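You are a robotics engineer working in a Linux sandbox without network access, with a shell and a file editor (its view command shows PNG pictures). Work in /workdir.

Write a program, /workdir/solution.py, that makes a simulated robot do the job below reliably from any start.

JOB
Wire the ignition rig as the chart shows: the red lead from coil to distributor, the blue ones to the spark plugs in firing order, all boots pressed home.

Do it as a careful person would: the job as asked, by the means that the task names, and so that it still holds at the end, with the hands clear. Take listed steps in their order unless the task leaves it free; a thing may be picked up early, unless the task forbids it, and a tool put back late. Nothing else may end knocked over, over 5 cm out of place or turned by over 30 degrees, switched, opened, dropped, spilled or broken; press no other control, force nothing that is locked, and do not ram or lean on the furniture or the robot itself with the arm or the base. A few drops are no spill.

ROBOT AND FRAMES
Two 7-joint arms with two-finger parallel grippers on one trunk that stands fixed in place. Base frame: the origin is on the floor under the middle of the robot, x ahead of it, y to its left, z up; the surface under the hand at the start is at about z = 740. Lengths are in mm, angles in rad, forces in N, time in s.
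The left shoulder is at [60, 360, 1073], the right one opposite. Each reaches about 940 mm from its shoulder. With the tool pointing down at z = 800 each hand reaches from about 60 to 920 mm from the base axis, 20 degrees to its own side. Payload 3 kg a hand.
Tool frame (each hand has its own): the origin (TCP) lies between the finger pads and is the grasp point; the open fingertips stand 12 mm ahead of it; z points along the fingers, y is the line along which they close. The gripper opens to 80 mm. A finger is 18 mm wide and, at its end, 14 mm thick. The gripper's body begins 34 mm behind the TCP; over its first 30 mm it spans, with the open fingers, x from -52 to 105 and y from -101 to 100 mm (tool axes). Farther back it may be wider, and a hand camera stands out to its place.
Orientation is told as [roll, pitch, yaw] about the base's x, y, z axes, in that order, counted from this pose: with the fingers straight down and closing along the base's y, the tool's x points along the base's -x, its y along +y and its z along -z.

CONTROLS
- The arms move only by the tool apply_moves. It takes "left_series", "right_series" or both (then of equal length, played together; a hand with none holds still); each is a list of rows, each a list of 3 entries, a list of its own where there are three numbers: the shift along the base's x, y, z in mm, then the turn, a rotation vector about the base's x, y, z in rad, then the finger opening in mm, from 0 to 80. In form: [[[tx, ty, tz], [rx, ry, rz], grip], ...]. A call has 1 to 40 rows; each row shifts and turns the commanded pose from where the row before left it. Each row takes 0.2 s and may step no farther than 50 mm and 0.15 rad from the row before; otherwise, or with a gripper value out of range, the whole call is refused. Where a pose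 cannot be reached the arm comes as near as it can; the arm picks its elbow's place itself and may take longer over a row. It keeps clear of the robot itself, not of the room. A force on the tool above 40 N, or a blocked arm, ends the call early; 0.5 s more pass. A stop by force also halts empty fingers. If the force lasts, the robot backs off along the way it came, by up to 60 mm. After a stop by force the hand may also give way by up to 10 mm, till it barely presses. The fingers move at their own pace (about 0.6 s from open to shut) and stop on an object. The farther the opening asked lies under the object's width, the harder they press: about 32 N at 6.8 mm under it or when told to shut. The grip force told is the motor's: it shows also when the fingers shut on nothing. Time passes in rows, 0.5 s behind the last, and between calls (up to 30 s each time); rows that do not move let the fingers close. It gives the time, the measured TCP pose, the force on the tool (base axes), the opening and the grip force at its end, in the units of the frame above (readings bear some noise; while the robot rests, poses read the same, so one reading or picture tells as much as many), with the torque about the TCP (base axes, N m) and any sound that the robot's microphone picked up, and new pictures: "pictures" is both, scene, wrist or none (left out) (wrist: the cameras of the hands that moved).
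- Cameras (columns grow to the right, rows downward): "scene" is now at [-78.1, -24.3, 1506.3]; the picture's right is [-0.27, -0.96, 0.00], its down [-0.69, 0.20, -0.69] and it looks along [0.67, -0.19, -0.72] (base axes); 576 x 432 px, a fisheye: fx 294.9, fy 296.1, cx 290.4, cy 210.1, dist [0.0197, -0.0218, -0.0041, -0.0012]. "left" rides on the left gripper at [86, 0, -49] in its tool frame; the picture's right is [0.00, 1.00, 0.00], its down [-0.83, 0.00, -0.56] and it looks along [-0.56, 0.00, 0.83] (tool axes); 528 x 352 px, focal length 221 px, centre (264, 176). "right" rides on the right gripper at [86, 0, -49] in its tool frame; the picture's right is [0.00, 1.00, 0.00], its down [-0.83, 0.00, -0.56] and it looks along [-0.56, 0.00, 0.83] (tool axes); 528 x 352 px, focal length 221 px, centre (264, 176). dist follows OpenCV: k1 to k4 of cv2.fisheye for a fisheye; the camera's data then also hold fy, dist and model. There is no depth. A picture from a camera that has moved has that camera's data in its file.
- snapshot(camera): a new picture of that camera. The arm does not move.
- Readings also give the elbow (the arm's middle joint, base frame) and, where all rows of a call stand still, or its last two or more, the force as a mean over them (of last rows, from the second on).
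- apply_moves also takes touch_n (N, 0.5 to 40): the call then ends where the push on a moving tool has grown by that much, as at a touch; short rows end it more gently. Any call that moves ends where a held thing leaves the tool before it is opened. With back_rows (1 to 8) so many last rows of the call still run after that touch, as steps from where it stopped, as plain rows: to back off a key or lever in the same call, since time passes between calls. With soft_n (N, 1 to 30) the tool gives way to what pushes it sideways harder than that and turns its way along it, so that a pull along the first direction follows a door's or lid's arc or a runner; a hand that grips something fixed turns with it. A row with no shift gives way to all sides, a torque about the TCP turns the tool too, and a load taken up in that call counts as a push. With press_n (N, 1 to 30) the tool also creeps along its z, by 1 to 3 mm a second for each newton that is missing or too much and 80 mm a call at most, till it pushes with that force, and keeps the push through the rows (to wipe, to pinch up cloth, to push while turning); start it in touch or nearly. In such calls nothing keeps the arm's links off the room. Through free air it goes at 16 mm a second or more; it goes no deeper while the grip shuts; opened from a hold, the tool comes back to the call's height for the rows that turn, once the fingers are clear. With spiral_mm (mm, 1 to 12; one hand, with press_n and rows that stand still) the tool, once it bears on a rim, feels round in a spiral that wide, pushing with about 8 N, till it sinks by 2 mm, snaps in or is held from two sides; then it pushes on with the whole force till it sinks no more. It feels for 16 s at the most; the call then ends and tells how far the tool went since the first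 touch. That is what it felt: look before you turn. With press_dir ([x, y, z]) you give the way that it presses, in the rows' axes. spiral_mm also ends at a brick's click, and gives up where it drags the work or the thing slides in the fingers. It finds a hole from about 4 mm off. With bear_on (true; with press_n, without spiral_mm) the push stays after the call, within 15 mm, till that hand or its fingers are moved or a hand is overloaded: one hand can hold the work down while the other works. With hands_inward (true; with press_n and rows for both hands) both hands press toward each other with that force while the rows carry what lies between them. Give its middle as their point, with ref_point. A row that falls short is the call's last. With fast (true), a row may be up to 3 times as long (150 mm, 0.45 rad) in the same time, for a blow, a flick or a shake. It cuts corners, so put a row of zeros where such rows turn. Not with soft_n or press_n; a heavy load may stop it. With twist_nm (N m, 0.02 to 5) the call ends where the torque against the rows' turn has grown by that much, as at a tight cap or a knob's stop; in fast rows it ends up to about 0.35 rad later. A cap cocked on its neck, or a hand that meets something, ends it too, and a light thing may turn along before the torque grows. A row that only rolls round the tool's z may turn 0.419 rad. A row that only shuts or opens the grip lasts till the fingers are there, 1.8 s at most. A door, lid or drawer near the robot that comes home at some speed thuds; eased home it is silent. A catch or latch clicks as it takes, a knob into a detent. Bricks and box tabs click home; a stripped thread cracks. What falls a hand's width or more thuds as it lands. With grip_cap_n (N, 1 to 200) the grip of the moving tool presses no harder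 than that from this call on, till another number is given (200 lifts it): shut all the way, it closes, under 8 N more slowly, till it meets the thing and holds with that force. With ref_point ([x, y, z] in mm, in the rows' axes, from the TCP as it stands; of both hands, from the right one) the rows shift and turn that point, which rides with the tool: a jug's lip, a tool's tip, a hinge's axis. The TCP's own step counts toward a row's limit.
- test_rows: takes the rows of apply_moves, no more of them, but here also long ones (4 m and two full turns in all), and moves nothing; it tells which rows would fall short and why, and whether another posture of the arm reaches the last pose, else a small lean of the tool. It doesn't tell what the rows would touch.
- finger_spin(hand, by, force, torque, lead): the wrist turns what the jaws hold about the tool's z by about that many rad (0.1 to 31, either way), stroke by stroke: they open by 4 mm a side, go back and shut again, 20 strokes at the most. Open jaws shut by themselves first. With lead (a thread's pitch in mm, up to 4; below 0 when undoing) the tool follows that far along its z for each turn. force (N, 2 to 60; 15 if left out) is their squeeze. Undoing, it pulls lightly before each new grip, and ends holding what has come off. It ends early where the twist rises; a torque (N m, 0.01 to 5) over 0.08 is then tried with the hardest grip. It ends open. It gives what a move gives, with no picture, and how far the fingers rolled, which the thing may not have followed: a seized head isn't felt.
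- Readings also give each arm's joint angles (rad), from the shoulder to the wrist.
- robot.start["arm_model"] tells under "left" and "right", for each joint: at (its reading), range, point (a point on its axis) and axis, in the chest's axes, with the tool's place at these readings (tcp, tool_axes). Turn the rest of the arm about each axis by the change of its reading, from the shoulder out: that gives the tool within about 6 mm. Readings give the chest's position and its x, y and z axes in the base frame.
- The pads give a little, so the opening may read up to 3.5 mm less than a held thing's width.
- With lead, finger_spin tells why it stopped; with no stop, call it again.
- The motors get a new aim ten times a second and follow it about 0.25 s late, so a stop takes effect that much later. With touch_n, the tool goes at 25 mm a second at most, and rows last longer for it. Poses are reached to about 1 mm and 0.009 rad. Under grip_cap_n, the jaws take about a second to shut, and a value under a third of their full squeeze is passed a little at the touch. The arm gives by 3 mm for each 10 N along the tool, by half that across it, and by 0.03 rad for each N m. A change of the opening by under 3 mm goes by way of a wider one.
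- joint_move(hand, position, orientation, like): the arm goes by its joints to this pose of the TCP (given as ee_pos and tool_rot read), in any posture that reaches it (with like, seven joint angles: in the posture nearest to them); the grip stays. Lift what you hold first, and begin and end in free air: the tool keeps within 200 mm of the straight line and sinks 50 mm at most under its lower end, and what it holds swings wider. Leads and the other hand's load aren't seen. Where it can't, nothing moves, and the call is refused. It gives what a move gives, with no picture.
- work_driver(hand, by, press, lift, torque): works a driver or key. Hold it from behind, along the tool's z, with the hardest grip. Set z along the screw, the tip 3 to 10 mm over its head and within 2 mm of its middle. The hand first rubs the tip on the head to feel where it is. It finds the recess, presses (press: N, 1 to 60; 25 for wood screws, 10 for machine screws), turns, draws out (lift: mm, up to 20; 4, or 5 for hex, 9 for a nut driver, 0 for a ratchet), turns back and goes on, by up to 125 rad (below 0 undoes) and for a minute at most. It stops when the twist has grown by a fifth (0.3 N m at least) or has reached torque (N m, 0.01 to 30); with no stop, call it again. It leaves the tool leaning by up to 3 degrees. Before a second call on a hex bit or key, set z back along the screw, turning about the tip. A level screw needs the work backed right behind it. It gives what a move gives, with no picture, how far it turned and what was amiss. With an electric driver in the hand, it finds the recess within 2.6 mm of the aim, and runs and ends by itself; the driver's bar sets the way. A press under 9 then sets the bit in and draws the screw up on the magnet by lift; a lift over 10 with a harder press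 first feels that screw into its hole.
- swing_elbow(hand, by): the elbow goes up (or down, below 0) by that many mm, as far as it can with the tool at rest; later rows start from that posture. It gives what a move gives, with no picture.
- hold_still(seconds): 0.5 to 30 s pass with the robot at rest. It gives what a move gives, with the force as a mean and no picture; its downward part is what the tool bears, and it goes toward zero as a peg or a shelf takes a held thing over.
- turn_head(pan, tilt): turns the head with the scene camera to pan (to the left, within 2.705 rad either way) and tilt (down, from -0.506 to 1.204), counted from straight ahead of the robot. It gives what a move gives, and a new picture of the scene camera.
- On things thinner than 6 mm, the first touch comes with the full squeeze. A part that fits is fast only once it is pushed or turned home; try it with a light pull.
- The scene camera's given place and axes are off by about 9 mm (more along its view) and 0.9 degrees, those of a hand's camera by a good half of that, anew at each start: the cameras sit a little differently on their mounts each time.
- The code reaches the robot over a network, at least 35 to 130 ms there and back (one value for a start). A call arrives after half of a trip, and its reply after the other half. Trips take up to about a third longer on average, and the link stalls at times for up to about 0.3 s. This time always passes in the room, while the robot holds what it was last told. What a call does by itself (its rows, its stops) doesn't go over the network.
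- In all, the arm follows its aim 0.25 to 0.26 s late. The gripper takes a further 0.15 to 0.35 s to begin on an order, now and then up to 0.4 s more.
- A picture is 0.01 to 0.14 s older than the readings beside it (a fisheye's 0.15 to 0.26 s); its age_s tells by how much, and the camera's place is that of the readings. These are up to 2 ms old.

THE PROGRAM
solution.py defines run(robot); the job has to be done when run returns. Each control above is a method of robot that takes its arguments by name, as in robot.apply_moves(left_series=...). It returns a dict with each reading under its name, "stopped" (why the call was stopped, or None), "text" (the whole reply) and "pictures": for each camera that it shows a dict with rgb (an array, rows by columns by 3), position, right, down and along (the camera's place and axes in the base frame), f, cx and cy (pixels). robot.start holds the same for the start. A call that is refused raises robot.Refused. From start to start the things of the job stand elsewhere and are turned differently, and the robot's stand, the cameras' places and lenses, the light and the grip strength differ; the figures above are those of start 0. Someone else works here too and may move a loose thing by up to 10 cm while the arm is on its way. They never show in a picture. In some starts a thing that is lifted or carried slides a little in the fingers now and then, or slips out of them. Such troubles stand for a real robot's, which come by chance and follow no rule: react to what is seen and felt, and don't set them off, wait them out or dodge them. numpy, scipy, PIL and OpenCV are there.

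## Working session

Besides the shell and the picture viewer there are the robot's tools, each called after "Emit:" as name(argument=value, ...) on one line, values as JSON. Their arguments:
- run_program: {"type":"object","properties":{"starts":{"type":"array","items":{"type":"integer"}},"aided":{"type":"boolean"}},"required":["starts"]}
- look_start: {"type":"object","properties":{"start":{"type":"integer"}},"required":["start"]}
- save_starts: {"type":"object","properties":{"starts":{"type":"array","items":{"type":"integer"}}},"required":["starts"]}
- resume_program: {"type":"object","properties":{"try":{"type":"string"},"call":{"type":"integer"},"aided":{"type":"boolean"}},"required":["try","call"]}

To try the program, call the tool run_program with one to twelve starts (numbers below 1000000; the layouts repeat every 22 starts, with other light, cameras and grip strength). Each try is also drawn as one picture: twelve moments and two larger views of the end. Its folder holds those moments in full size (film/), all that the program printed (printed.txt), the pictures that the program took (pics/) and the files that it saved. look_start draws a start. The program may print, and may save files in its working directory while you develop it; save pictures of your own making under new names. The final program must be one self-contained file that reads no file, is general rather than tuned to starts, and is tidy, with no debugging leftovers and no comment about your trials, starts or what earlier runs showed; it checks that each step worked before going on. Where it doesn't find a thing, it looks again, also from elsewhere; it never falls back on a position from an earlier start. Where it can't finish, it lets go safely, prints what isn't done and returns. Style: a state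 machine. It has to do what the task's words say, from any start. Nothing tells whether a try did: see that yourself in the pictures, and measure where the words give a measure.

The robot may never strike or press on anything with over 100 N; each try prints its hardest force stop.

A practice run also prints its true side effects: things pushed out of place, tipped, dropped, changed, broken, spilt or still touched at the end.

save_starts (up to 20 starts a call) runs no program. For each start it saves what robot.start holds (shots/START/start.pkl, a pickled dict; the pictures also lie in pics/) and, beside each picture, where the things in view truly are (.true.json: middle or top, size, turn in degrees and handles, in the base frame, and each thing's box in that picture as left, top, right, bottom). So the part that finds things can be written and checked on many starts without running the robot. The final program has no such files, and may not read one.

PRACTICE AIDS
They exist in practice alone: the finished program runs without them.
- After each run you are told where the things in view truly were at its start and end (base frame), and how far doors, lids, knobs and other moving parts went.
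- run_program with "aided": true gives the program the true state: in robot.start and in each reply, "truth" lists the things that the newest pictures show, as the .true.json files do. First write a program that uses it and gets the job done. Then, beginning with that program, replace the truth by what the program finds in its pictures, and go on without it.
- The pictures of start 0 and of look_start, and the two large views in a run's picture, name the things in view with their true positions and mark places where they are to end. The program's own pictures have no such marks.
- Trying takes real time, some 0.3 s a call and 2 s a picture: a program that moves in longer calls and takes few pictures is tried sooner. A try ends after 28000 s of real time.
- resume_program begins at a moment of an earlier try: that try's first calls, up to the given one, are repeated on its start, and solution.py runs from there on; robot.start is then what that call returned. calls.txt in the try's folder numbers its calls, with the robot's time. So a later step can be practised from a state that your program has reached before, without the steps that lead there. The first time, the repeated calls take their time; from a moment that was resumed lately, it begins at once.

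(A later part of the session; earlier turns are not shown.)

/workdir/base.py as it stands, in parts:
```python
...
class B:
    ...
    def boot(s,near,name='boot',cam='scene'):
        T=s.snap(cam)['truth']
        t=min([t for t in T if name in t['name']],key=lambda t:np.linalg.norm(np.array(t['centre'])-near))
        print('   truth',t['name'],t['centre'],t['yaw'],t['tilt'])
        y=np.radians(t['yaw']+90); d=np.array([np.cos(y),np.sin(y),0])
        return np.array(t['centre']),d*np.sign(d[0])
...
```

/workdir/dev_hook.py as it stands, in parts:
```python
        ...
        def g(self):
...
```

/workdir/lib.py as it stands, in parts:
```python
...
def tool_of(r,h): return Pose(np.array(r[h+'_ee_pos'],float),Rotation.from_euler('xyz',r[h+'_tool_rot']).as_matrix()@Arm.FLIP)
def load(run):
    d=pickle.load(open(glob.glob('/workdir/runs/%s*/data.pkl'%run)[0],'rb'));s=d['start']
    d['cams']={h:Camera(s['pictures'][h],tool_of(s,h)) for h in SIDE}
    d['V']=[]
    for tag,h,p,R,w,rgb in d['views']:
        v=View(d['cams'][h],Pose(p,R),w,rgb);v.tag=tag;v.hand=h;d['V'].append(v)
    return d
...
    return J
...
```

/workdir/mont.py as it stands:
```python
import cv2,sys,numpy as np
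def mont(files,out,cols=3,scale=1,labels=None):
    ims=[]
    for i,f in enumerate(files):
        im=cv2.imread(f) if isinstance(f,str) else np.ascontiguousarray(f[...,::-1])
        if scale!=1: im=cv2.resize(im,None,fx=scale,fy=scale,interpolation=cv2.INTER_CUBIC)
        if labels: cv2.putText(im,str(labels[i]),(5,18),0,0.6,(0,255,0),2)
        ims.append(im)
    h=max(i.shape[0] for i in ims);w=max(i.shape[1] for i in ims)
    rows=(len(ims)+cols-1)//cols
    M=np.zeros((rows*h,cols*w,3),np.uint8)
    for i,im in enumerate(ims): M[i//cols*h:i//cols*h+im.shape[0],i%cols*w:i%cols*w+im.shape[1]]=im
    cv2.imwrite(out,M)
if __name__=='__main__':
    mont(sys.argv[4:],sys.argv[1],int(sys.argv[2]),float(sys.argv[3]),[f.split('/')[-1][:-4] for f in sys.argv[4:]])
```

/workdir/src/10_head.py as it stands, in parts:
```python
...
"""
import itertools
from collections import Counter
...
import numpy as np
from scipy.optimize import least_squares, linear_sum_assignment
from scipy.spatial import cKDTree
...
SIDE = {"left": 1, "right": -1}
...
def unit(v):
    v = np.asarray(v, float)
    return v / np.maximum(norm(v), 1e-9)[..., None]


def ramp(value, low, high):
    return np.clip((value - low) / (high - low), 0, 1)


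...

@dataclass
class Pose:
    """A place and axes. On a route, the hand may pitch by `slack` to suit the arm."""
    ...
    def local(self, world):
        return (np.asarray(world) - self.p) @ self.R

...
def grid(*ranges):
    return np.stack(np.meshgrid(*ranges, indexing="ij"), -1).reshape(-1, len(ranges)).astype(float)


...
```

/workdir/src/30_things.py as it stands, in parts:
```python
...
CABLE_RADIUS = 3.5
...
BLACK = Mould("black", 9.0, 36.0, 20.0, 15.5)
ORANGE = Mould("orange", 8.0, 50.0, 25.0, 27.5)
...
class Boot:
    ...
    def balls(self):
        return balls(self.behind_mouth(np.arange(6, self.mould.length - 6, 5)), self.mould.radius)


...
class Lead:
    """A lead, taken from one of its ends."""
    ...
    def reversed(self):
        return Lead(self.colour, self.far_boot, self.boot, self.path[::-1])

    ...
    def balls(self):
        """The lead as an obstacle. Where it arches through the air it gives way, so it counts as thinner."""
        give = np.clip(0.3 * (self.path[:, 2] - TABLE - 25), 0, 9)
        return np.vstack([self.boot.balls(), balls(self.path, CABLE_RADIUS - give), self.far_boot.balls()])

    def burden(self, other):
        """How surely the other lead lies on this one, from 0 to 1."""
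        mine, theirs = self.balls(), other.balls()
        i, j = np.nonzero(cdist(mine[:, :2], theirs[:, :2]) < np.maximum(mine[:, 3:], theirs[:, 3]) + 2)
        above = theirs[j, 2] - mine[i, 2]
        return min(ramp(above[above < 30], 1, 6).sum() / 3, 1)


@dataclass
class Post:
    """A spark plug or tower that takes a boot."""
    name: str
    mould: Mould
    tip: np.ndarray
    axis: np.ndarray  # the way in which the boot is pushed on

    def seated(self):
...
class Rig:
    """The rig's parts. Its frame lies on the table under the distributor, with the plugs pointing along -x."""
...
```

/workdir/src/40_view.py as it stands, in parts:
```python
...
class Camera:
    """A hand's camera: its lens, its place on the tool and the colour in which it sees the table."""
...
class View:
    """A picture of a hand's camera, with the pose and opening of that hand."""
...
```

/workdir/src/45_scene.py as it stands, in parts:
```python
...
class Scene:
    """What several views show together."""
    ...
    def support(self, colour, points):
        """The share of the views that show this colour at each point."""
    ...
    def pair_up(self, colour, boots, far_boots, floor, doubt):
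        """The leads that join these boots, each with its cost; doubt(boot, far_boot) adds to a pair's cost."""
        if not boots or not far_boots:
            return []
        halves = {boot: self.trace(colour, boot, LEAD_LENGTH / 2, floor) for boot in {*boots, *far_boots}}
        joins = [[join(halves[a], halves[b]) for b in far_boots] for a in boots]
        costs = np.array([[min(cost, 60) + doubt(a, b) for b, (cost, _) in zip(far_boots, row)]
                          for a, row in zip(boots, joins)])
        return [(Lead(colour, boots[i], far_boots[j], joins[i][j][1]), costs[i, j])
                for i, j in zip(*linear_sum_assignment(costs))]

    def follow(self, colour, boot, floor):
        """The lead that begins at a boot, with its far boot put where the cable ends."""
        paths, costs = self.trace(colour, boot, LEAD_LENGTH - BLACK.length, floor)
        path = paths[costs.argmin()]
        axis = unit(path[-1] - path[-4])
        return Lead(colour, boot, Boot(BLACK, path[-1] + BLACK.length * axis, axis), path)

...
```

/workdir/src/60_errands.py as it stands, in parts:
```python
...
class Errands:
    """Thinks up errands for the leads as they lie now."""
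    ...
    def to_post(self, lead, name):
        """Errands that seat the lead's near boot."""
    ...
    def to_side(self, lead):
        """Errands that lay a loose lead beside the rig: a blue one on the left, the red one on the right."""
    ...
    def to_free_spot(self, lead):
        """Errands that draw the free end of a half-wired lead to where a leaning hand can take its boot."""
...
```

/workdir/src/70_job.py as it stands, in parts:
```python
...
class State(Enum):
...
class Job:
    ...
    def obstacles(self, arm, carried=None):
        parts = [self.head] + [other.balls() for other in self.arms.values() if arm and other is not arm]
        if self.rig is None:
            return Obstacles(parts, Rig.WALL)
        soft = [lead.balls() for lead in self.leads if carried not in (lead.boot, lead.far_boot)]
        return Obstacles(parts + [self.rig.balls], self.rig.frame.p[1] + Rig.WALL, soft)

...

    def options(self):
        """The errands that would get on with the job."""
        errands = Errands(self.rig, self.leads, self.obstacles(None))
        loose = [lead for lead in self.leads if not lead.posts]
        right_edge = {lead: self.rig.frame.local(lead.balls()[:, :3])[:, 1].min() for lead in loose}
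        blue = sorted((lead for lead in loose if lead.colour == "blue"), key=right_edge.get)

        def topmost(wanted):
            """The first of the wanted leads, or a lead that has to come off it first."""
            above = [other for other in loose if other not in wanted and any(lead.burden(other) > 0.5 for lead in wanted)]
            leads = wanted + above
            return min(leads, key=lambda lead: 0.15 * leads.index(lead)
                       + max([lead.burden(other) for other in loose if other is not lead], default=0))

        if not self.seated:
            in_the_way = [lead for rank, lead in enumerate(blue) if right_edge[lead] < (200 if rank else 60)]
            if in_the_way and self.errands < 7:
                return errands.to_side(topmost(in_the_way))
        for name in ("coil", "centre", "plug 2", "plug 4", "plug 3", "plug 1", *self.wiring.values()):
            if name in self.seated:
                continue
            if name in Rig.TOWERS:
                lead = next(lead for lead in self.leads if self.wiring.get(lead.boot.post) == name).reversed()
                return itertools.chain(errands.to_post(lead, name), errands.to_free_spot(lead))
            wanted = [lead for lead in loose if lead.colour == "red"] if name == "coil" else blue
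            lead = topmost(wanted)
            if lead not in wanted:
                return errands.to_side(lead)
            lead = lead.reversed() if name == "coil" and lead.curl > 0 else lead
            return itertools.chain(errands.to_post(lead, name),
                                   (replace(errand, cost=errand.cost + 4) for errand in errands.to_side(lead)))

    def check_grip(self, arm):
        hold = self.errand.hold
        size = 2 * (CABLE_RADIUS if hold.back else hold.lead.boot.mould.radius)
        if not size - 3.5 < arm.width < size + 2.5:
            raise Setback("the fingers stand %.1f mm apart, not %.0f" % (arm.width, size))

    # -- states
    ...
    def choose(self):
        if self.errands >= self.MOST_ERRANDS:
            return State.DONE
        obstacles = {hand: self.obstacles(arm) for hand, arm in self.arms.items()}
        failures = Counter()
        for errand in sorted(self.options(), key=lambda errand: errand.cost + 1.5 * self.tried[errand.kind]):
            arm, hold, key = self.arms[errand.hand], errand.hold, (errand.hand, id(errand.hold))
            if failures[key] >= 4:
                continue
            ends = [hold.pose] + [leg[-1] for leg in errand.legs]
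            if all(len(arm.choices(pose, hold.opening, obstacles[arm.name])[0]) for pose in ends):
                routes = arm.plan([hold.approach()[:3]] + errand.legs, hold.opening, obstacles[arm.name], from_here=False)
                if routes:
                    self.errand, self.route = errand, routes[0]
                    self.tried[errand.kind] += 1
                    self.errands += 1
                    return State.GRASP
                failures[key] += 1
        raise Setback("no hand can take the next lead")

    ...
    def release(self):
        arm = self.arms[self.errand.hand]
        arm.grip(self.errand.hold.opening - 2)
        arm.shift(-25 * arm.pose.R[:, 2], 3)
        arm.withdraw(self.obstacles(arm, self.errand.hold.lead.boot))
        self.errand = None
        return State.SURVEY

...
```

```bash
                e=self.errand;print('E%d %s %s %s lean %.2f back %d cost %.1f from %s to %s cpu %.0f'%(self.errands,e.kind,e.post.name if e.post else '',e.hand,e.hold.lean,e.hold.back,e.cost,rel(e.hold.pose.p),rel(e.legs[-1][-1].p),c))
            if name=='grasp' and T[0]: inhand('gripped')
            if name=='carry' and T[0]: inhand('carried')
            return r
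        setattr(Job,name,g)
    for s in State:
        if s is not State.DONE: wrap(s.name.lower())
    try:
        if RESUME:
            R=pickle.loads(RESUME);J.rig=Rig(Pose(*R['frame']));J.wiring=R['wiring'];_,n[0],J.seated,J.last_seen,J.errands=R['state']
            for h,a in J.arms.items(): a.camera.mount=Pose(*R['cams'][h][:2]);a.camera.white=R['cams'][h][2];a.opening=50.
            Job.find_rig=lambda self:State.SURVEY
        J.run()
    finally:
        print('sim %.0f real %.0f cpu %.0f setbacks %d errands %d'%(J.link.readings['time_s'],time.time()-t0,time.process_time(),J.setbacks,J.errands))
        if J.rig: pickle.dump(dict(views=out,ev=ev,frame=(J.rig.frame.p,J.rig.frame.R),wiring=J.wiring,start=dict(robot.start),cams={h:(a.camera.mount.p,a.camera.mount.R,a.camera.white) for h,a in J.arms.items()}),open('log.pkl','wb'))
RESUME=None
STOP=lambda J:False
E
cat > mk.sh <<'E'
cat src/*.py dev_hook.py > solution.py; [ -n "$1" ] && echo "$1" >> solution.py; python3 -m py_compile solution.py
E
cat >> lib.py <<'E'
class FakeRobot:
    class Refused(Exception): pass
    def __init__(s,start): s.start=start
def fakejob(start,rig):
    J=Job(FakeRobot(start));J.rig=rig;J.wiring.update({"plug 1": "near left", "plug 3": "far left", "plug 4": "far right", "plug 2": "near right"});r=J.link.readings=dict(start)
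    for h,a in J.arms.items():
        P=a.joints.pose(a.REST);r[h+'_joint angles']=a.REST;r[h+'_ee_pos']=P.p;r[h+'_tool_rot']=Rotation.from_matrix(P.R@a.FLIP).as_euler('xyz')
    return J
def tell(J):
    e=J.errand;rel=lambda p:(p-J.rig.frame.p).round()
    print(e.kind,e.post.name if e.post else '',e.hand,e.hold.lean,e.hold.back,round(e.cost,1),rel(e.hold.pose.p),rel(e.legs[-1][-1].p))
E
cat > t.py <<'E'
from lib import *
for r,tag,seated in (('016_start3','survey',[]),('016_start8','survey',[]),('018','s1',['coil','centre']),('018','s2',['coil','centre',*Rig.PLUGS])):
    d=prep(r);J=fakejob(d['start'],d['rig']);J.scene=Scene([v for v in d['V'] if v.tag==tag]);J.seated=set(seated)
    t=time.time();J.leads=J.make_out_leads(False);print(len(J.leads),time.time()-t,[(l.boot.middle-J.rig.frame.p).round().tolist() for l in J.leads],[l.curl for l in J.leads])
    print(np.array([[a.burden(b) if a is not b else 0 for b in J.leads] for a in J.leads]).tolist())
    t=time.time();J.choose();tell(J);print(time.time()-t)
E
sh mk.sh; python3 t.py
```

```text
[706.89  -9.59 740.04] 0.30811945102545196
5 4.762307643890381 [[-159.0, -180.0, 9.0], [-91.0, -0.0, 8.0], [-121.0, 135.0, 8.0], [-234.0, 327.0, 8.0], [-125.0, 270.0, 8.0]] [np.float64(1.0), np.float64(-1.0), np.float64(-1.0), np.float64(-1.0), np.float64(-1.0)]
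[[0.0, 0.0, 0.0, 0.0, 0.0], [0.0, 0.0, 0.0, 0.0, 0.0], [0.0, 0.0, 0.0, 0.0, 0.0], [0.0, 0.0, 0.0, 0.0, 0.024776334731268435], [0.0, 0.0, 0.0, 0.0, 0.0]]
aside  left 0.72 0.0 0.5 [-91.  -0.  16.] [-19. 630.  18.]
1.8207697868347168
[ 757.1  -210.02  739.35] 0.27993914481765625
5 4.769496440887451 [[-29.0, -275.0, 8.0], [-59.0, 389.0, 9.0], [-110.0, 130.0, 8.0], [-219.0, 156.0, 11.0], [-97.0, 6.0, 8.0]] [np.float64(1.0), np.float64(-1.0), np.float64(-1.0), np.float64(-1.0), np.float64(-1.0)]
[[0.0, 0.0, 0.0, 0.0, 0.0], [0.0, 0.0, 0.0, 0.0, 0.0], [0.0, 0.0, 0.0, 1.0, 0.0], [0.0, 0.0, 0.5932251920373118, 0.0, 0.0], [0.0, 0.0, 0.0, 0.0, 0.0]]
aside  left 0.72 0.0 0.5 [-97.   6.  17.] [-22. 630.  18.]
1.638396978378296
[606.82 -59.68 740.05] 0.23738258077033608
5 4.120682001113892 [[-40.0, -121.0, 45.0], [-99.0, 630.0, 8.0], [-56.0, 538.0, 8.0], [-152.0, 347.0, 7.0], [-16.0, 437.0, 9.0]] [np.float64(-1.0), np.float64(-1.0), np.float64(-1.0), np.float64(-1.0), np.float64(-1.0)]
[[0.0, 0.0, 0.0, 0.0, 0.0], [0.0, 0.0, 0.0, 0.0, 0.0], [0.0, 0.0, 0.0, 0.0, 0.0], [0.0, 0.0, 0.0, 0.0, 1.0], [0.0, 0.0, 0.0, 0.0, 0.0]]
aside by cable  left 0.05 67.0 6.7 [-79. 414.  13.] [-199.  236.   18.]
1.385286569595337
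[606.82 -59.68 740.05] 0.23738258077033608
5 3.2559621334075928 [[-40.0, -121.0, 45.0], [-48.0, 275.0, 45.0], [-48.0, 183.0, 45.0], [-48.0, 229.0, 45.0], [-48.0, 137.0, 45.0]] [np.float64(-1.0), np.float64(-1.0), np.float64(-1.0), np.float64(-1.0), np.float64(-1.0)]
[[0.0, 0.0, 0.0, 0.0, 0.0], [0.0, 0.0, 0.0, 0.0, 0.0], [0.0, 1.0, 0.0, 0.0, 1.0], [0.0, 1.0, 1.0, 0.0, 0.1982218361869855], [0.0, 1.0, 0.0, 0.21348430197828447, 0.0]]
seat near left left 0.72 0.0 1.9 [-212.   45.   16.] [-22.  30. 159.]
0.8330874443054199
```

```bash
cd /workdir && python3 - <<'E'
s=open('src/45_scene.py').read()
s=s.replace("joins[i][j][1]), costs[i, j])","self.centred(colour, joins[i][j][1])), costs[i, j])")
s=s.replace('''    def follow(self, colour''','''    def centred(self, colour, path):
        """A traced path, moved into the middle of its cable."""
        ways = unit(np.gradient(path, axis=0))
        sideways = unit(np.cross(ways, [0.01, 0.02, 1]))
        offsets = grid(range(-4, 5), range(-10, 11)) @ np.stack([sideways, np.cross(ways, sideways)], 1)
        weights = self.support(colour, path[:, None] + offsets)[..., None] ** 6 + 1e-4
        return path + gaussian_filter1d((weights * offsets).sum(1) / weights.sum(1), 1, axis=0)

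    def follow(self, colour''')
open('src/45_scene.py','w').write(s)
s=open('src/10_head.py').read()
s=s.replace("from scipy.optimize","from scipy.ndimage import gaussian_filter1d\nfrom scipy.optimize").replace("import itertools","import heapq\nimport itertools")
open('src/10_head.py','w').write(s)
s=open('src/30_things.py').read()
i=s.index('        mine, theirs = self.balls(), other.balls()');j=s.index('@dataclass\nclass Post')
s=s[:i]+'''        mine, theirs = self.balls(), other.balls()
        apart = cdist(mine[:, :2], theirs[:, :2])

        def heights(parts, apart):
            """Where two cables run together the views blend them, so their heights are taken from either side."""
            sure = np.flatnonzero((apart.min(1) > 8) | (parts[:, 3] > CABLE_RADIUS))
            return np.interp(np.arange(len(parts)), sure, parts[sure, 2])

        i, j = np.nonzero(apart < np.maximum(mine[:, 3:], theirs[:, 3]) + 2)
        above = heights(theirs, apart.T)[j] - heights(mine, apart)[i]
        return ramp(above[above < 30], 0.5, 4).max(initial=0)


'''+s[j:]
s=s.replace("self.far_boot.balls()])","self.far_boot.balls()[::-1]])")
open('src/30_things.py','w').write(s)
s=open('src/70_job.py').read()
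i=s.index('    def options(self)');j=s.index('    def check_grip')
s=s[:i]+'''    def options(self):
        """The errands that would get on with the job, in groups, each group with a cost of its own."""
        errands = Errands(self.rig, self.leads, self.obstacles(None))
        name = next(name for name in ("coil", "centre", "plug 2", "plug 4", "plug 3", "plug 1", *self.wiring.values())
                    if name not in self.seated)
        if name in Rig.TOWERS:
            lead = next(lead for lead in self.leads if self.wiring.get(lead.boot.post) == name).reversed()
            return [(0, errands.to_post(lead, name)), (4, errands.to_free_spot(lead))]
        loose = [lead.reversed() if lead.colour == "red" and lead.curl > 0 else lead
                 for lead in self.leads if not lead.posts]
        right_edge = {lead: self.rig.frame.local(lead.balls()[:, :3])[:, 1].min() for lead in loose}
        blue = sorted((lead for lead in loose if lead.colour == "blue"), key=right_edge.get)
        in_the_way = [lead for rank, lead in enumerate(blue) if right_edge[lead] < (200 if rank else 60)]
        clearing = name == "coil" and in_the_way and self.errands < 8
        wanted = in_the_way if clearing else blue if name != "coil" else [lead for lead in loose if lead not in blue]
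        above = [other for other in loose if other not in wanted and any(lead.burden(other) > 0.4 for lead in wanted)]
        groups = []
        for rank, lead in enumerate(wanted + above):
            cost = 0.5 * rank + 7 * max((lead.burden(other) for other in loose if other is not lead), default=0)
            if lead in wanted and not clearing:
                groups.append((cost, errands.to_post(lead, name)))
                cost += 4
            groups.append((cost, errands.to_side(lead)))
        return groups

    def ranked_options(self):
        """The errands from the cheapest on; a group is only worked out when its turn comes."""
        count = itertools.count()
        queue = sorted((cost, next(count), group) for cost, group in self.options())
        while queue:
            cost, _, entry = heapq.heappop(queue)
            if isinstance(entry, Errand):
                yield entry
            else:
                for errand in entry:
                    heapq.heappush(queue, (cost + errand.cost + 1.5 * self.tried[errand.kind], next(count), errand))

'''+s[j:]
s=s.replace("in sorted(self.options(), key=lambda errand: errand.cost + 1.5 * self.tried[errand.kind]):","in self.ranked_options():")
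s=s.replace("""        self.errand = None
        return State.SURVEY""","""        if self.errand.kind.startswith("aside"):
            self.tried.clear()
        self.errand = None
        return State.SURVEY""")
open('src/70_job.py','w').write(s)
E
sed -i 's/print(np.array(\[\[a.burden\(.*\)\]).tolist())/print(np.array([[a.burden\1]).round(1).tolist())/; s/,\[l.curl for l in J.leads\]//' t.py; sh mk.sh; python3 t.py
```

```text
[706.89  -9.59 740.04] 0.30811945102545196
5 5.358461380004883 [[-159.0, -180.0, 9.0], [-91.0, -0.0, 8.0], [-121.0, 135.0, 8.0], [-234.0, 327.0, 8.0], [-125.0, 270.0, 8.0]]
[[0.0, 0.0, 0.0, 0.0, 0.0], [0.0, 0.0, 0.0, 0.0, 0.0], [0.0, 0.0, 0.0, 0.0, 0.0], [0.0, 0.0, 0.0, 0.0, 0.4], [0.0, 0.0, 0.0, 0.0, 0.0]]
aside  left 0.72 0.0 0.5 [-91.  -0.  16.] [-19. 630.  18.]
2.8994522094726562
[ 757.1  -210.02  739.35] 0.27993914481765625
5 5.284574508666992 [[-29.0, -275.0, 8.0], [-59.0, 389.0, 9.0], [-110.0, 130.0, 8.0], [-219.0, 156.0, 11.0], [-97.0, 6.0, 8.0]]
[[0.0, 0.0, 0.0, 0.0, 0.0], [0.0, 0.0, 0.0, 0.0, 0.0], [0.0, 0.0, 0.0, 1.0, 0.0], [0.0, 0.0, 1.0, 0.0, 0.1], [0.0, 0.0, 0.0, 0.3, 0.0]]
aside  left 0.72 0.0 0.5 [-97.   6.  17.] [-22. 630.  18.]
1.9119462966918945
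[606.82 -59.68 740.05] 0.23738258077033608
5 4.812697887420654 [[-40.0, -121.0, 45.0], [-99.0, 630.0, 8.0], [-56.0, 538.0, 8.0], [-152.0, 347.0, 7.0], [-16.0, 437.0, 9.0]]
[[0.0, 0.0, 0.0, 0.0, 0.0], [0.0, 0.0, 0.0, 0.0, 0.0], [0.0, 0.0, 0.0, 0.0, 0.0], [0.0, 0.0, 1.0, 0.0, 1.0], [0.0, 0.0, 0.0, 0.7, 0.0]]
seat plug 2 left 0.35 0.0 0.0 [-99. 630.  16.] [-95. 228.  53.]
0.8836605548858643
[606.82 -59.68 740.05] 0.23738258077033608
5 3.8296597003936768 [[-40.0, -121.0, 45.0], [-48.0, 275.0, 45.0], [-48.0, 183.0, 45.0], [-48.0, 229.0, 45.0], [-48.0, 137.0, 45.0]]
[[0.0, 0.0, 0.0, 0.0, 0.0], [0.0, 0.0, 0.0, 0.0, 0.0], [0.0, 1.0, 0.0, 0.0, 1.0], [0.0, 1.0, 1.0, 0.0, 1.0], [0.0, 1.0, 0.0, 0.0, 0.0]]
seat near left left 0.72 0.0 1.9 [-212.   45.   16.] [-22.  30. 159.]
0.5694808959960938
```

Emit:
run_program(starts=[3,8], aided=true)

```text
start 3: the program ran to its end; ended at 2287 s after 1512 calls; force stops 14, the hardest at 46 N; side effects: none; picture: runs/019_start3/film.png
truly, at the start (base frame, mm): blue ignition lead middle [358.0, 255.0, 744.0]; black tower boot middle [494.0, 255.0, 749.0], turned -76.0 degrees; orange plug boot middle [472.0, 318.0, 748.0], turned -76.0 degrees; blue ignition lead middle [457.0, 203.0, 744.0]; black tower boot middle [585.0, 194.0, 749.0], turned -92.0 degrees; orange plug boot middle [581.0, 260.0, 748.0], turned -91.0 degrees; blue ignition lead middle [458.0, 94.0, 744.0]; black tower boot middle [590.0, 60.0, 749.0], turned -91.0 degrees; orange plug boot middle [585.0, 126.0, 748.0], turned -91.0 degrees; blue ignition lead middle [493.0, -54.0, 744.0]; black tower boot middle [628.0, -75.0, 749.0], turned -85.0 degrees; orange plug boot middle [615.0, -10.0, 748.0], turned -85.0 degrees; red ignition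 lead middle [421.0, -226.0, 744.0]; black tower boot middle [550.0, -189.0, 749.0], turned -60.0 degrees; black tower boot middle [516.0, -132.0, 749.0], turned -60.0 degrees
truly, at the end (base frame, mm): blue ignition lead middle [482.0, 206.0, 764.0]; black tower boot middle [492.0, 36.0, 762.0], turned -130.0 degrees; orange plug boot middle [659.0, 265.0, 785.0], turned -89.0 degrees; blue ignition lead middle [513.0, 86.0, 761.0]; black tower boot middle [576.0, -48.0, 749.0], turned -156.0 degrees; orange plug boot middle [658.0, 127.0, 785.0], turned -91.0 degrees; blue ignition lead middle [488.0, 211.0, 756.0]; black tower boot middle [463.0, 46.0, 749.0], turned -172.0 degrees; orange plug boot middle [660.0, 219.0, 785.0], turned -90.0 degrees; blue ignition lead middle [476.0, 161.0, 758.0]; black tower boot middle [413.0, -7.0, 749.0], turned 173.0 degrees; orange plug boot middle [660.0, 173.0, 785.0], turned -90.0 degrees; red ignition lead middle [623.0, -9.0, 808.0]; black tower boot middle [707.0, -10.0, 860.0], turned 177.0 degrees; black tower boot middle [667.0, -130.0, 785.0], turned -91.0 degrees
41 force left [-1.0, -0.5, 5.4] [-223, 79, 33]
    gripped w 17.7 true-held [-0.5  0.3  0.7] tilt 89 vs 90
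     #1346 force left [1.3, 3.7, -4.6] [-21, 31, 237]
     #1347 force left [-1.0, 7.4, 5.8] [-21, 33, 163]
    carried w 17.7 true-held [0.6 0.5 0.8] tilt 2 vs 1
     #1349 force left [0.8, 7.4, 10.4] [-19, 35, 147]
     #1350 apply_moves heard=None stopped=stopped in row 5 (left hand): it sank and bears again, or is held from two sides; the commanded pose is now the measured one
     #1350 force left [-0.4, 1.5, 6.0] [-13, 41, 141]
seat: the boot does not go home on the near left
     #1353 force left [0.9, 3.8, -3.5] [-38, 36, 241]
  S34 #1364 t2077 views 6 cpu 2 b plug 3--294,4,9@-95 | b plug 1--219,76,21@-47 | b plug 2--239,69,10@-83 | b plug 4--114,8,10@-52
E35 seat near left left lean 0.72 back 0 cost 6.5 from [-221, 77, 29] to [-22, 30, 159] cpu 1
     #1391 force left [1.2, 0.4, 8.8] [-220, 78, 33]
     #1392 force left [0.3, -0.7, 9.8] [-220, 77, 33]
    gripped w 17.6 true-held [-0.2  0.3 -0. ] tilt 88 vs 90
    carried w 17.6 true-held [-0.3 -0.3  0.4] tilt 2 vs 1
     #1401 apply_moves heard=None stopped=stopped in row 5 (left hand): it sank and bears again, or is held from two sides; the commanded pose is now the measured one
seat: the boot does not go home on the near left
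     #1403 force left [1.1, 4.6, -2.6] [-39, 37, 242]
  S35 #1414 t2187 views 12 cpu 5 b plug 3--294,3,9@-97 | b plug 2--247,54,9@-85 | b plug 4--105,0,10@-45 | b plug 1--218,54,15@-44
E36 draw by cable  left lean 0.05 back 46 cost 5.5 from [-251, 90, 23] to [-246, 80, 23] cpu 0
     #1459 force left [0.3, 4.1, 8.1] [-244, 80, 27]
  S36 #1468 t2243 views 6 cpu 2 b plug 3--293,4,9@-97 | b plug 2--243,56,12@-78 | b plug 1--217,43,19@-48 | b plug 4--131,-42,11@-67
E37 seat near left left lean 0.72 back 0 cost 6.3 from [-219, 44, 27] to [-22, 30, 161] cpu 1
    gripped w 18.0 true-held [-1.3 -0.1  2. ] tilt 82 vs 74
    carried w 18.0 true-held [-0.8 -0.4  2. ] tilt 12 vs 0
     #1501 force left [-0.3, 1.7, 5.9] [-21, 31, 146]
     #1502 apply_moves heard=None stopped=stopped in row 5 (left hand): it sank and bears again, or is held from two sides; the commanded pose is now the measured one
     #1502 force left [-1.7, 0.3, 6.8] [-23, 30, 133]
seat: the boot does not go home on the near left
Not done: plug 1 to the near left tower; plug 3 to the far left tower; plug 4 to the far right tower; plug 2 to the near right tower
sim 2287 real 1514 cpu 166 setbacks 25 errands 37

start 8: the program ran to its end; ended at 2867 s after 2007 calls; force stops 0; side effects: none; picture: runs/019_start8/film.png
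truly, at the start (base frame, mm): blue ignition lead middle [608.0, 83.0, 744.0]; black tower boot middle [738.0, 126.0, 749.0], turned -58.0 degrees; orange plug boot middle [697.0, 178.0, 748.0], turned -58.0 degrees; blue ignition lead middle [420.0, -117.0, 744.0]; black tower boot middle [557.0, -143.0, 749.0], turned -87.0 degrees; orange plug boot middle [539.0, -54.0, 753.0], turned -76.0 degrees; blue ignition lead middle [520.0, -63.0, 746.0]; black tower boot middle [634.0, -136.0, 749.0], turned -110.0 degrees; orange plug boot middle [649.0, -81.0, 748.0], turned -111.0 degrees; blue ignition lead middle [529.0, -207.0, 744.0]; black tower boot middle [650.0, -270.0, 749.0], turned -104.0 degrees; orange plug boot middle [659.0, -204.0, 748.0], turned -104.0 degrees; red ignition lead middle [630.0, -393.0, 744.0]; black tower boot middle [728.0, -484.0, 749.0], turned -119.0 degrees; black tower boot middle [759.0, -426.0, 749.0], turned -119.0 degrees; ear defenders middle [950.0, 330.0, 781.0], turned -65.0 degrees
truly, at the end (base frame, mm): blue ignition lead middle [608.0, 82.0, 744.0]; black tower boot middle [739.0, 124.0, 749.0], turned -59.0 degrees; orange plug boot middle [697.0, 178.0, 748.0], turned -58.0 degrees; blue ignition lead middle [541.0, 20.0, 756.0]; black tower boot middle [523.0, -139.0, 749.0], turned -168.0 degrees; orange plug boot middle [710.0, 19.0, 785.0], turned -90.0 degrees; blue ignition lead middle [641.0, 160.0, 746.0]; black tower boot middle [785.0, 153.0, 749.0], turned -80.0 degrees; orange plug boot middle [738.0, 255.0, 748.0], turned -62.0 degrees; blue ignition lead middle [651.0, 316.0, 744.0]; black tower boot middle [798.0, 311.0, 749.0], turned -79.0 degrees; orange plug boot middle [739.0, 422.0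, 748.0], turned -59.0 degrees; red ignition lead middle [656.0, -224.0, 852.0]; black tower boot middle [757.0, -210.0, 860.0], turned 176.0 degrees; black tower boot middle [717.0, -330.0, 785.0], turned -90.0 degrees
w 16.4 true-held [ 0.2  0.  -0.2] tilt 89 vs 90
  S39 #1728 t2502 views 8 cpu 3 b plug 2--234,71,9@-79 | b -59,388,8@32--18,334,9@32R | b -18,631,16@31-44,521,9@11R | b -99,626,18@26--69,491,15@-4R
E40 aside  left lean 0.35 back 0 cost 0.0 from [-99, 626, 26] to [-99, 630, 18] cpu 2
    gripped w 16.5 true-held [-0.1  0.3  0. ] tilt 90 vs 88
    carried w 16.5 true-held [-0.6 -0.2 -0.7] tilt 88 vs 90
  S40 #1771 t2565 views 8 cpu 3 b plug 2--233,71,9@-78 | b -59,388,8@32--18,334,9@33R | b -99,629,17@27--67,559,9@15R | b -17,631,15@32-42,521,9@12R
E41 aside  left lean 0.35 back 0 cost 0.0 from [-99, 629, 24] to [-19, 465, 18] cpu 2
    gripped w 16.1 true-held [-0.8  0.6  0.8] tilt 90 vs 86
    carried w 16.0 true-held [-1.1  0.2  1.1] tilt 88 vs 90
  S41 #1814 t2628 views 8 cpu 3 b plug 2--234,71,9@-79 | b -59,388,8@32--18,335,9@32R | b -17,631,15@31-42,521,10@12R | b -18,465,9@27-22,371,9@11R
E42 aside  left lean 0.35 back 0 cost 0.0 from [-18, 465, 16] to [-19, 465, 18] cpu 1
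    gripped w 16.2 true-held [-0.  -0.2  0. ] tilt 90 vs 89
    carried w 16.3 true-held [ 0.1 -0.2 -0.5] tilt 93 vs 90
  S42 #1856 t2688 views 8 cpu 3 b plug 2--234,71,9@-78 | b -59,388,8@33--17,335,9@31R | b -17,465,9@28-28,364,9@9R | b -17,631,15@31-42,521,10@8R
E43 aside  left lean 0.35 back 0 cost 0.0 from [-17, 465, 16] to [-19, 465, 18] cpu 1
    gripped w 16.2 true-held [ 0.5 -0.3 -1. ] tilt 90 vs 89
    carried w 16.2 true-held [ 0.4 -0.4 -0.8] tilt 90 vs 90
  S43 #1899 t2749 views 8 cpu 3 b -59,388,8@32--17,333,9@32R | b -17,631,15@32-42,521,9@13R | b plug 2--234,71,9@-80 | b -18,464,8@26-19,383,9@16R
E44 aside  left lean 0.35 back 0 cost 0.0 from [-18, 464, 16] to [-19, 465, 18] cpu 1
    gripped w 16.4 true-held [-0.   0.3 -1. ] tilt 90 vs 90
    carried w 16.4 true-held [ 0.2 -0.1  0. ] tilt 90 vs 90
  S44 #1942 t2808 views 8 cpu 3 b plug 2--234,71,9@-80 | b -59,388,8@33--17,334,10@35R | b -17,631,15@31-43,521,9@12R | b -18,465,9@26-19,363,9@7R
E45 aside  left lean 0.35 back 0 cost 0.0 from [-18, 465, 16] to [-19, 465, 18] cpu 1
    gripped w 16.5 true-held [ 0.1 -0.5 -0.3] tilt 90 vs 89
    carried w 16.2 true-held [-0.2 -0.2 -0.3] tilt 91 vs 90
  S45 #1985 t2867 views 8 cpu 3 b plug 2--234,70,9@-79 | b -59,388,8@33--17,333,9@32R | b -17,631,15@31-43,521,9@10R | b -18,465,8@29-29,362,9@10R
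Not done: plug 1 to the near left tower; plug 3 to the far left tower; plug 4 to the far right tower; plug 2 to the near right tower
sim 2867 real 1846 cpu 239 setbacks 0 errands 45
```

```bash
cd /workdir && head -75 runs/019_start3/printed.txt | grep -v "gripped\|heard=snap" | cut -c1-230; echo; head -32 runs/019_start8/printed.txt | grep -v "gripped\|carried\|heard=snap"| cut -c1-230; grep -h "true-held" runs/019*/printed.txt | awk -F'[][]' '{split($2,a," "); m=sqrt(a[1]^2+a[2]^2+a[3]^2); if (m>2.2) print}' | head
```

```text
rig [707.   -9.5 739.9] -0.1
  S0 #47 t87 views 8 cpu 5 r -190,-122,9@27--159,-180,10@32R | b -122,135,8@-3--117,69,9@-3R | b -91,-1,10@4--80,-66,9@4R | b -234,327,9@14--211,264,9@18R | b -125,269,8@-2--122,203,9@-4R
E1 aside  left lean 0.72 back 0 cost 0.5 from [-91, -1, 18] to [-19, 630, 18] cpu 2
    carried w 15.7 true-held [-1.9  0.3  1.7] tilt 95 vs 90
  S1 #91 t154 views 8 cpu 5 r -195,-126,9@30--159,-181,9@32R | b -16,629,15@27-22,538,10@10R | b -234,327,9@15--212,265,9@17R | b -122,136,8@-1--117,69,9@-2R | b -125,270,8@-2--122,203,9@-3R
E2 aside  left lean 0.35 back 0 cost 0.0 from [-125, 270, 16] to [-19, 480, 18] cpu 1
     #128 force left [-0.8, 1.9, 23.3] [-16, 481, 31]
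    carried w 15.7 true-held [-0.2 -0.7  0.2] tilt 90 vs 89
  S2 #134 t219 views 8 cpu 4 r -159,-181,10@32--191,-124,9@30L | b -122,135,8@-2--117,69,9@-4R | b -17,629,15@26-20,543,9@10R | b -15,479,12@38--36,489,10@70L | b -234,326,8@14--212,265,9@15R
E3 seat coil right lean 0.35 back 0 cost 0.0 from [-193, -125, 17] to [-78, -120, 53] cpu 1
     #166 joint_move heard=None stopped=stopped (right hand): the held thing left the tool; the commanded pose is now the measured one
carry: stopped (right hand): the held thing left the tool; the commanded pose is now the measured one
  S3 #170 t274 views 8 cpu 4 r -159,-180,9@34--182,-131,9@28L | b -122,135,8@-1--117,69,9@-2R | b -234,327,9@14--213,265,9@16R | b -16,629,15@26-20,543,9@15R | b -15,480,11@38--36,489,11@67L
E4 seat coil right lean 0.35 back 0 cost 0.0 from [-183, -132, 17] to [-78, -120, 53] cpu 1
    carried w 18.0 true-held [ 0.4  0.2 -0.6] tilt 93 vs 90
  S4 #215 t342 views 8 cpu 4 r coil--203,-290,9@-71 | b -14,479,11@38--36,489,9@70R | b -122,135,9@-1--117,69,9@-3R | b -16,629,14@26-20,543,9@11R | b -234,327,8@13--213,264,9@11R
E5 seat centre right lean 0.72 back 0 cost 0.0 from [-203, -288, 17] to [0, -7, 159] cpu 0
    carried w 18.1 true-held [ 0.5 -0.2 -0.2] tilt 4 vs 0
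  S5 #256 t403 views 8 cpu 3 b -121,136,8@-2--116,69,9@-3R | b -234,327,9@13--212,265,9@11R | b -16,629,15@27-20,543,11@12R | b -14,480,15@39--36,489,12@68R
E6 seat plug 2 left lean 0.35 back 0 cost 0.1 from [-121, 136, 16] to [-95, 229, 53] cpu 0
    carried w 16.1 true-held [-0.8  0.5  0.4] tilt 93 vs 90
  S6 #302 t472 views 8 cpu 3 b -16,629,14@26-20,543,9@11R | b plug 2--247,69,9@-85 | b -234,327,9@12--211,265,9@11R | b -14,480,14@39--36,489,11@68R
E7 seat plug 4 left lean 0.35 back 0 cost 0.0 from [-14, 480, 21] to [-96, 137, 52] cpu 1
     #330 force left [1.4, -1.1, 20.9] [-11, 479, 30]
     #331 apply_moves heard=None stopped=stopped in row 1 (left hand): the force on the tool passed its limit at 40 N (the readings are from after the stop); the commanded pose is now the measured one
grasp: the fingers stand 2.0 mm apart, not 16
  S7 #335 t520 views 8 cpu 3 b -16,630,13@26-20,544,10@11R | b plug 2--247,69,9@-81 | b -234,328,9@13--212,265,9@11R | b -9,482,12@44--37,489,10@76R
E8 seat plug 4 left lean 0.35 back 0 cost 0.0 from [-9, 482, 19] to [-96, 137, 52] cpu 1
     #363 force left [6.0, -0.1, 15.4] [-5, 481, 28]
     #364 force left [2.6, -1.4, 12.7] [-7, 482, 26]
    carried w 13.1 true-held [-1.6  0.5  2.3] tilt 98 vs 90
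  S8 #380 t590 views 8 cpu 3 b -16,629,14@27-20,543,9@16R | b plug 4--247,-52,9@-96 | b plug 2--246,67,10@-82 | b -234,328,9@12--211,265,9@10R
E9 seat plug 3 left lean 0.35 back 0 cost 0.0 from [-16, 629, 22] to [-96, 183, 52] cpu 1
    carried w 15.7 true-held [-0.8  0.1 -1.1] tilt 97 vs 90
  S9 #428 t663 views 8 cpu 3 b plug 3--295,5,9@-89 | b plug 2--246,67,10@-85 | b -234,327,9@13--212,265,9@11R | b plug 4--247,-52,9@-97
E10 aside by cable  left lean 0.05 back 67 cost 2.7 from [-299, 312, 13] to [-77, 597, 18] cpu 1
     #465 force left [0.3, 0.1, 5.0] [-76, 596, 19]
     #476 joint_move heard=thud, thud stopped=None
  S10 #471 t727 views 8 cpu 3 b plug 3--294,4,9@-93 | b plug 2--242,67,11@-81 | b plug 4--246,-53,9@-96 | b -30,60,10@-27--61,-11,9@-27R
E11 aside by cable  left lean 0.35 back 139 cost 4.0 from [-152, 124, 15] to [-139, 561, 18] cpu 1
     #500 force left [5.5, 1.8, 7.6] [-149, 124, 19]
     #501 force left [7.0, 1.3, 7.9] [-148, 125, 19]
     #503 joint_move heard=None stopped=stopped (left hand): the force on the tool passed its limit at 44 N (the readings are from after the stop); the commanded pose is now the measured one
     #503 force left [16.6, 0.4, -14.8] [-145, 135, 115]
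carry: stopped (left hand): the force on the tool passed its limit at 44 N (the readings are from after the stop); the commanded pose is now the measured one
     #504 force left [5.2, -0.5, 7.6] [-149, 124, 23]
  S11 #509 t789 views 8 cpu 3 b plug 3--294,3,9@-96 | b plug 2--241,68,10@-86 | b -33,59,11@-28--62,-12,10@-31R | b plug 4--153,-14,10@-68
E12 aside by cable  left lean 0.05 back 127 cost 4.2 from [-141, 123, 13] to [-129, 567, 18] cpu 1
     #538 joint_move heard=None stopped=stopped (left hand): the force on the tool passed its limit at 40 N (the readings are from after the stop); the commanded pose is now the measured one
grasp: stopped (left hand): the force on the tool passed its limit at 40 N (the readings are from after the stop); the commanded pose is now the measured one
  S12 #542 t838 views 8 cpu 3 b plug 3--293,4,9@-98 | b plug 2--241,68,9@-86 | b -33,60,11@-29--62,-12,10@-33R | b plug 4--128,2,10@-55
E13 aside by cable  left lean 0.05 back 127 cost 4.4 from [-142, 124, 13] to [-129, 567, 18] cpu 1
     #574 joint_move heard=None stopped=stopped (left hand): the force on the tool passed its limit at 43 N (the readings are from after the stop); the commanded pose is now the measured one
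     #574 force left [4.9, -0.4, -22.8] [-121, 137, 125]
carry: stopped (left hand): the force on the tool passed its limit at 43 N (the readings are from after the stop); the commanded pose is now the measured one
     #575 joint_move heard=None stopped=stopped (left hand): the force on the tool passed its limit at 46 N (the readings are from after the stop); the commanded pose is now the measured one
     #575 force left [11.0, -0.1, -25.8] [-131, 138, 124]
recover: stopped (left hand): the force on the tool passed its limit at 46 N (the readings are from after the stop); the commanded pose is now the measured one
  S13 #579 t892 views 8 cpu 3 b plug 3--294,4,9@-96 | b plug 2--241,68,10@-82 | b plug 4--117,11,10@-53 | b -72,51,10@-23--84,24,12@-59R
E14 aside by cable  left lean 0.35 back 94 cost 6.2 from [-151, 86, 23] to [-65, 522, 18] cpu 1
  S14 #622 t958 views 8 cpu 3 b plug 3--294,4,9@-96 | b plug 2--241,68,10@-83 | b 11,560,13@31-9,582,15@19L | b plug 4--116,10,9@-53
E15 seat plug 1 left lean 0.35 back 0 cost 0.0 from [11, 560, 21] to [-96, 275, 52] cpu 1

view left out: the left camera cannot get to [ 707. -171. 1040.]
rig [ 756.9 -209.9  739.5] -0.1
  S0 #46 t92 views 8 cpu 4 r 2,-216,9@-29--30,-274,10@-28R | b -59,388,8@33--18,335,9@31R | b -109,129,8@-21--123,73,9@-20R | b -218,156,12@12--200,67,9@3R | b -98,6,8@-14--107,-60,9@-15R
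E1 aside  left lean 0.72 back 0 cost 0.5 from [-98, 6, 16] to [-19, 630, 18] cpu 2
  S1 #90 t161 views 8 cpu 5 r -30,-274,9@-27-2,-216,10@-29L | b -59,388,8@32--19,335,9@32R | b -108,129,8@-22--123,73,9@-22R | b -18,630,15@32-44,519,9@12R | b -218,156,12@12--200,67,9@3R
E2 aside  left lean 0.35 back 0 cost 0.0 from [-108, 129, 16] to [-19, 465, 18] cpu 2
  S2 #134 t228 views 8 cpu 4 r 2,-217,9@-30--30,-274,10@-28R | b -59,388,8@33--18,336,10@37R | b -17,464,8@27-17,365,9@6R | b -17,631,15@31-45,520,9@12R | b -216,152,8@12--200,66,9@4R
E3 aside  left lean 0.35 back 0 cost 0.0 from [-216, 152, 16] to [-140, 195, 18] cpu 1
  S3 #176 t292 views 8 cpu 5 r -30,-274,10@-27-2,-216,9@-30L | b -59,387,8@33--18,336,10@38R | b -139,195,8@28--91,99,9@11R | b -18,464,8@26-17,364,10@7R | b -17,630,14@31-45,520,10@8R
E4 aside  left lean 0.35 back 0 cost 0.0 from [-139, 195, 16] to [-140, 195, 18] cpu 1
  S4 #218 t354 views 8 cpu 4 r -30,-274,10@-28-2,-216,10@-29L | b -140,195,8@29--91,102,9@12R | b -18,630,15@31-44,520,9@11R | b -59,388,8@33--18,336,10@35R | b -18,464,9@25-17,364,9@6R
E5 aside  left lean 0.35 back 0 cost 0.0 from [-140, 195, 16] to [-140, 195, 18] cpu 1
  S5 #260 t412 views 8 cpu 4 r -30,-275,10@-28-2,-217,10@-28L | b -139,194,8@28--90,97,9@11R | b -59,387,8@33--19,335,9@36R | b -18,630,15@31-44,520,9@11R | b -18,464,9@24-17,364,9@7R
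E6 aside  left lean 0.35 back 0 cost 0.0 from [-139, 194, 16] to [-140, 195, 18] cpu 1
  S6 #303 t470 views 8 cpu 4 r -30,-274,10@-28-2,-216,9@-29L | b -59,388,8@33--18,336,10@36R | b -139,195,8@29--89,100,9@11R | b -18,464,9@25-17,364,9@8R | b -18,630,16@31-45,520,9@9R
E7 aside  left lean 0.35 back 0 cost 0.0 from [-139, 195, 16] to [-140, 195, 18] cpu 1
  S7 #345 t531 views 8 cpu 3 r -30,-274,10@-28-2,-216,10@-29L | b -59,388,8@32--18,336,9@36R | b -140,194,8@27--97,101,9@10R | b -18,631,15@31-44,520,9@12R | b -18,464,8@25-16,364,9@8R
E8 aside  left lean 0.35 back 0 cost 0.0 from [-140, 194, 16] to [-140, 195, 18] cpu 1
    gripped w 15.7 true-held [-1.9  0.1  1.8] tilt 90 vs 85
    carried w 15.7 true-held [-1.9  0.3  1.7] tilt 95 vs 90
    gripped w 13.2 true-held [-1.8 -0.3  1.7] tilt 90 vs 86
    carried w 13.1 true-held [-1.6  0.5  2.3] tilt 98 vs 90
    gripped w 14.3 true-held [-2.3 -5.2  2.4] tilt 90 vs 82
    carried w 18.1 true-held [  1.7  89.  -10.9] tilt 90 vs 89
    gripped w 12.6 true-held [-1.7  0.2  2.3] tilt 90 vs 84
    gripped w 18.0 true-held [-1.3 -0.1  2. ] tilt 82 vs 74
```

```bash
cd /workdir && cat >> lib.py <<'E'
def log(run):
    d=pickle.load(open(sorted(glob.glob('/workdir/runs/%s/log.pkl'%run))[-1],'rb'));s=d['start']
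    if 'arm_model' not in s or 'left' not in s['pictures']: s=d['start']=pickle.load(open('/workdir/shots/0/start.pkl','rb'))
    C={h:Camera(s['pictures'][h],tool_of(s,h)) for h in SIDE}
    for h,c in C.items(): c.mount=Pose(*d['cams'][h][:2]);c.white=d['cams'][h][2]
    d['V']=[];d['rig']=Rig(Pose(*d['frame']));d['C']=d['frame'][0]
    for tag,h,p,R,w,png,T in d['views']:
        v=View(C[h],Pose(p,R),w,cv2.imdecode(png,1));v.tag=tag;v.hand=h;v.T=T;d['V'].append(v)
    M={'black':BLACK,'orange':ORANGE}
    d['L']={e[1]:[Lead(c,*[Boot(M[b[0]],*b[1:]) for b in B],p) for c,p,B in e[2]] for e in d['ev'] if e[0]=='leads'}
    d['S']={e[4]:e for e in d['ev'] if e[0]=='state'}
    d['tag']=lambda t:[v for v in d['V'] if v.tag==t]
    return d
def job_at(d,k):
    J=fakejob(d['start'],d['rig']);J.scene=Scene(d['tag']('survey%d'%k));_,_,J.seated,J.last_seen,J.errands=d['S'][k];J.leads=d['L'].get(k,[]);return J
def full(l): return np.vstack([l.boot.mouth,l.path,l.far_boot.mouth])
E
cat > t.py <<'E'
from lib import *
d=log('019_start3');g=d['tag']
mont([g('survey2')[4].rgb,g('gripped10')[0].rgb,g('carried10')[0].rgb,g('survey10')[0].rgb,g('survey10')[1].rgb,g('survey10')[5].rgb,g('survey9')[1].rgb,g('survey15')[1].rgb,g('carried35')[0].rgb],'v/a.png',3)
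E
python3 t.py; sed -n 76,110p runs/019_start3/printed.txt | grep -v "gripped\|heard=snap" | cut -c1-170
```

```text
     #651 force left [-3.8, -2.9, 24.8] [14, 558, 30]
     #652 force left [-2.4, -1.1, 23.5] [14, 558, 30]
grasp: the fingers stand 0.0 mm apart, not 16
  S15 #657 t1007 views 8 cpu 3 b plug 3--294,3,9@-97 | b plug 2--241,68,10@-82 | b 11,559,13@31-11,584,15@18L | b plug 4--116,10,10@-51
E16 seat plug 1 left lean 0.35 back 0 cost 0.0 from [11, 559, 21] to [-96, 275, 52] cpu 1
     #686 force left [-2.0, -0.1, 21.8] [12, 559, 29]
     #687 apply_moves heard=None stopped=stopped in row 1 (left hand): the force on the tool passed its limit at 40 N (the readings are from after the stop); the commande
grasp: the fingers stand 0.0 mm apart, not 16
  S16 #691 t1059 views 8 cpu 3 b plug 3--294,4,9@-98 | b plug 2--241,68,10@-83 | b 11,558,15@31-11,584,16@16L | b plug 4--116,10,10@-50
E17 seat plug 1 left lean 0.35 back 0 cost 0.0 from [11, 558, 22] to [-95, 275, 52] cpu 1
     #720 force left [-2.3, -1.7, 21.5] [12, 558, 29]
     #721 force left [-3.4, 1.4, 26.1] [12, 560, 30]
grasp: the fingers stand 0.1 mm apart, not 16
  S17 #726 t1112 views 8 cpu 3 b plug 2--241,68,10@-84 | b plug 3--293,4,9@-94 | b 9,560,13@32-11,586,13@16L | b plug 4--116,10,9@-52
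E18 aside  left lean 0.35 back 0 cost 0.0 from [9, 560, 20] to [16, 569, 18] cpu 1
     #755 force left [-3.3, -0.8, 18.8] [11, 560, 29]
     #756 force left [-3.0, 3.5, 23.5] [10, 562, 30]
grasp: the fingers stand 0.1 mm apart, not 16
  S18 #760 t1164 views 8 cpu 3 b plug 2--241,68,10@-84 | b plug 3--294,4,9@-95 | b 8,561,14@31-9,588,15@17L | b plug 4--116,10,10@-53
E19 seat plug 1 left lean 0.35 back 0 cost 0.0 from [8, 561, 21] to [-95, 275, 52] cpu 1
     #789 force left [-2.9, -0.1, 18.6] [10, 560, 28]
     #790 apply_moves heard=None stopped=stopped in row 1 (left hand): the force on the tool passed its limit at 40 N (the readings are from after the stop); the commande
grasp: the fingers stand 0.1 mm apart, not 16
  S19 #794 t1212 views 8 cpu 3 b plug 2--241,68,10@-84 | b plug 3--293,3,9@-98 | b 10,559,13@31-10,587,15@16L | b plug 4--116,10,9@-53
E20 aside  left lean 0.35 back 0 cost 0.0 from [10, 559, 21] to [16, 569, 18] cpu 1
     #823 force left [-1.4, -1.5, 21.2] [12, 558, 29]
     #824 apply_moves heard=None stopped=stopped in row 1 (left hand): the force on the tool passed its limit at 40 N (the readings are from after the stop); the commande
     #824 force left [-3.2, 0.3, 7.2] [12, 560, 31]
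grasp: the fingers stand 0.3 mm apart, not 16
  S20 #829 t1261 views 8 cpu 3 b plug 3--294,3,9@-96 | b 9,558,14@31-11,586,15@18L | b plug 2--241,68,10@-83 | b plug 4--116,10,10@-51
E21 seat plug 1 left lean 0.35 back 0 cost 0.0 from [9, 558, 22] to [-95, 275, 52] cpu 1
     #858 force left [-3.1, -0.3, 18.9] [12, 557, 28]
     #859 apply_moves heard=None stopped=stopped in row 1 (left hand): the force on the tool passed its limit at 40 N (the readings are from after the stop); the commande
grasp: the fingers stand 0.2 mm apart, not 16
  S21 #864 t1313 views 8 cpu 3 b plug 3--294,4,9@-96 | b 11,557,12@31-12,586,13@15L | b plug 2--241,68,10@-83 | b plug 4--116,10,10@-51
```

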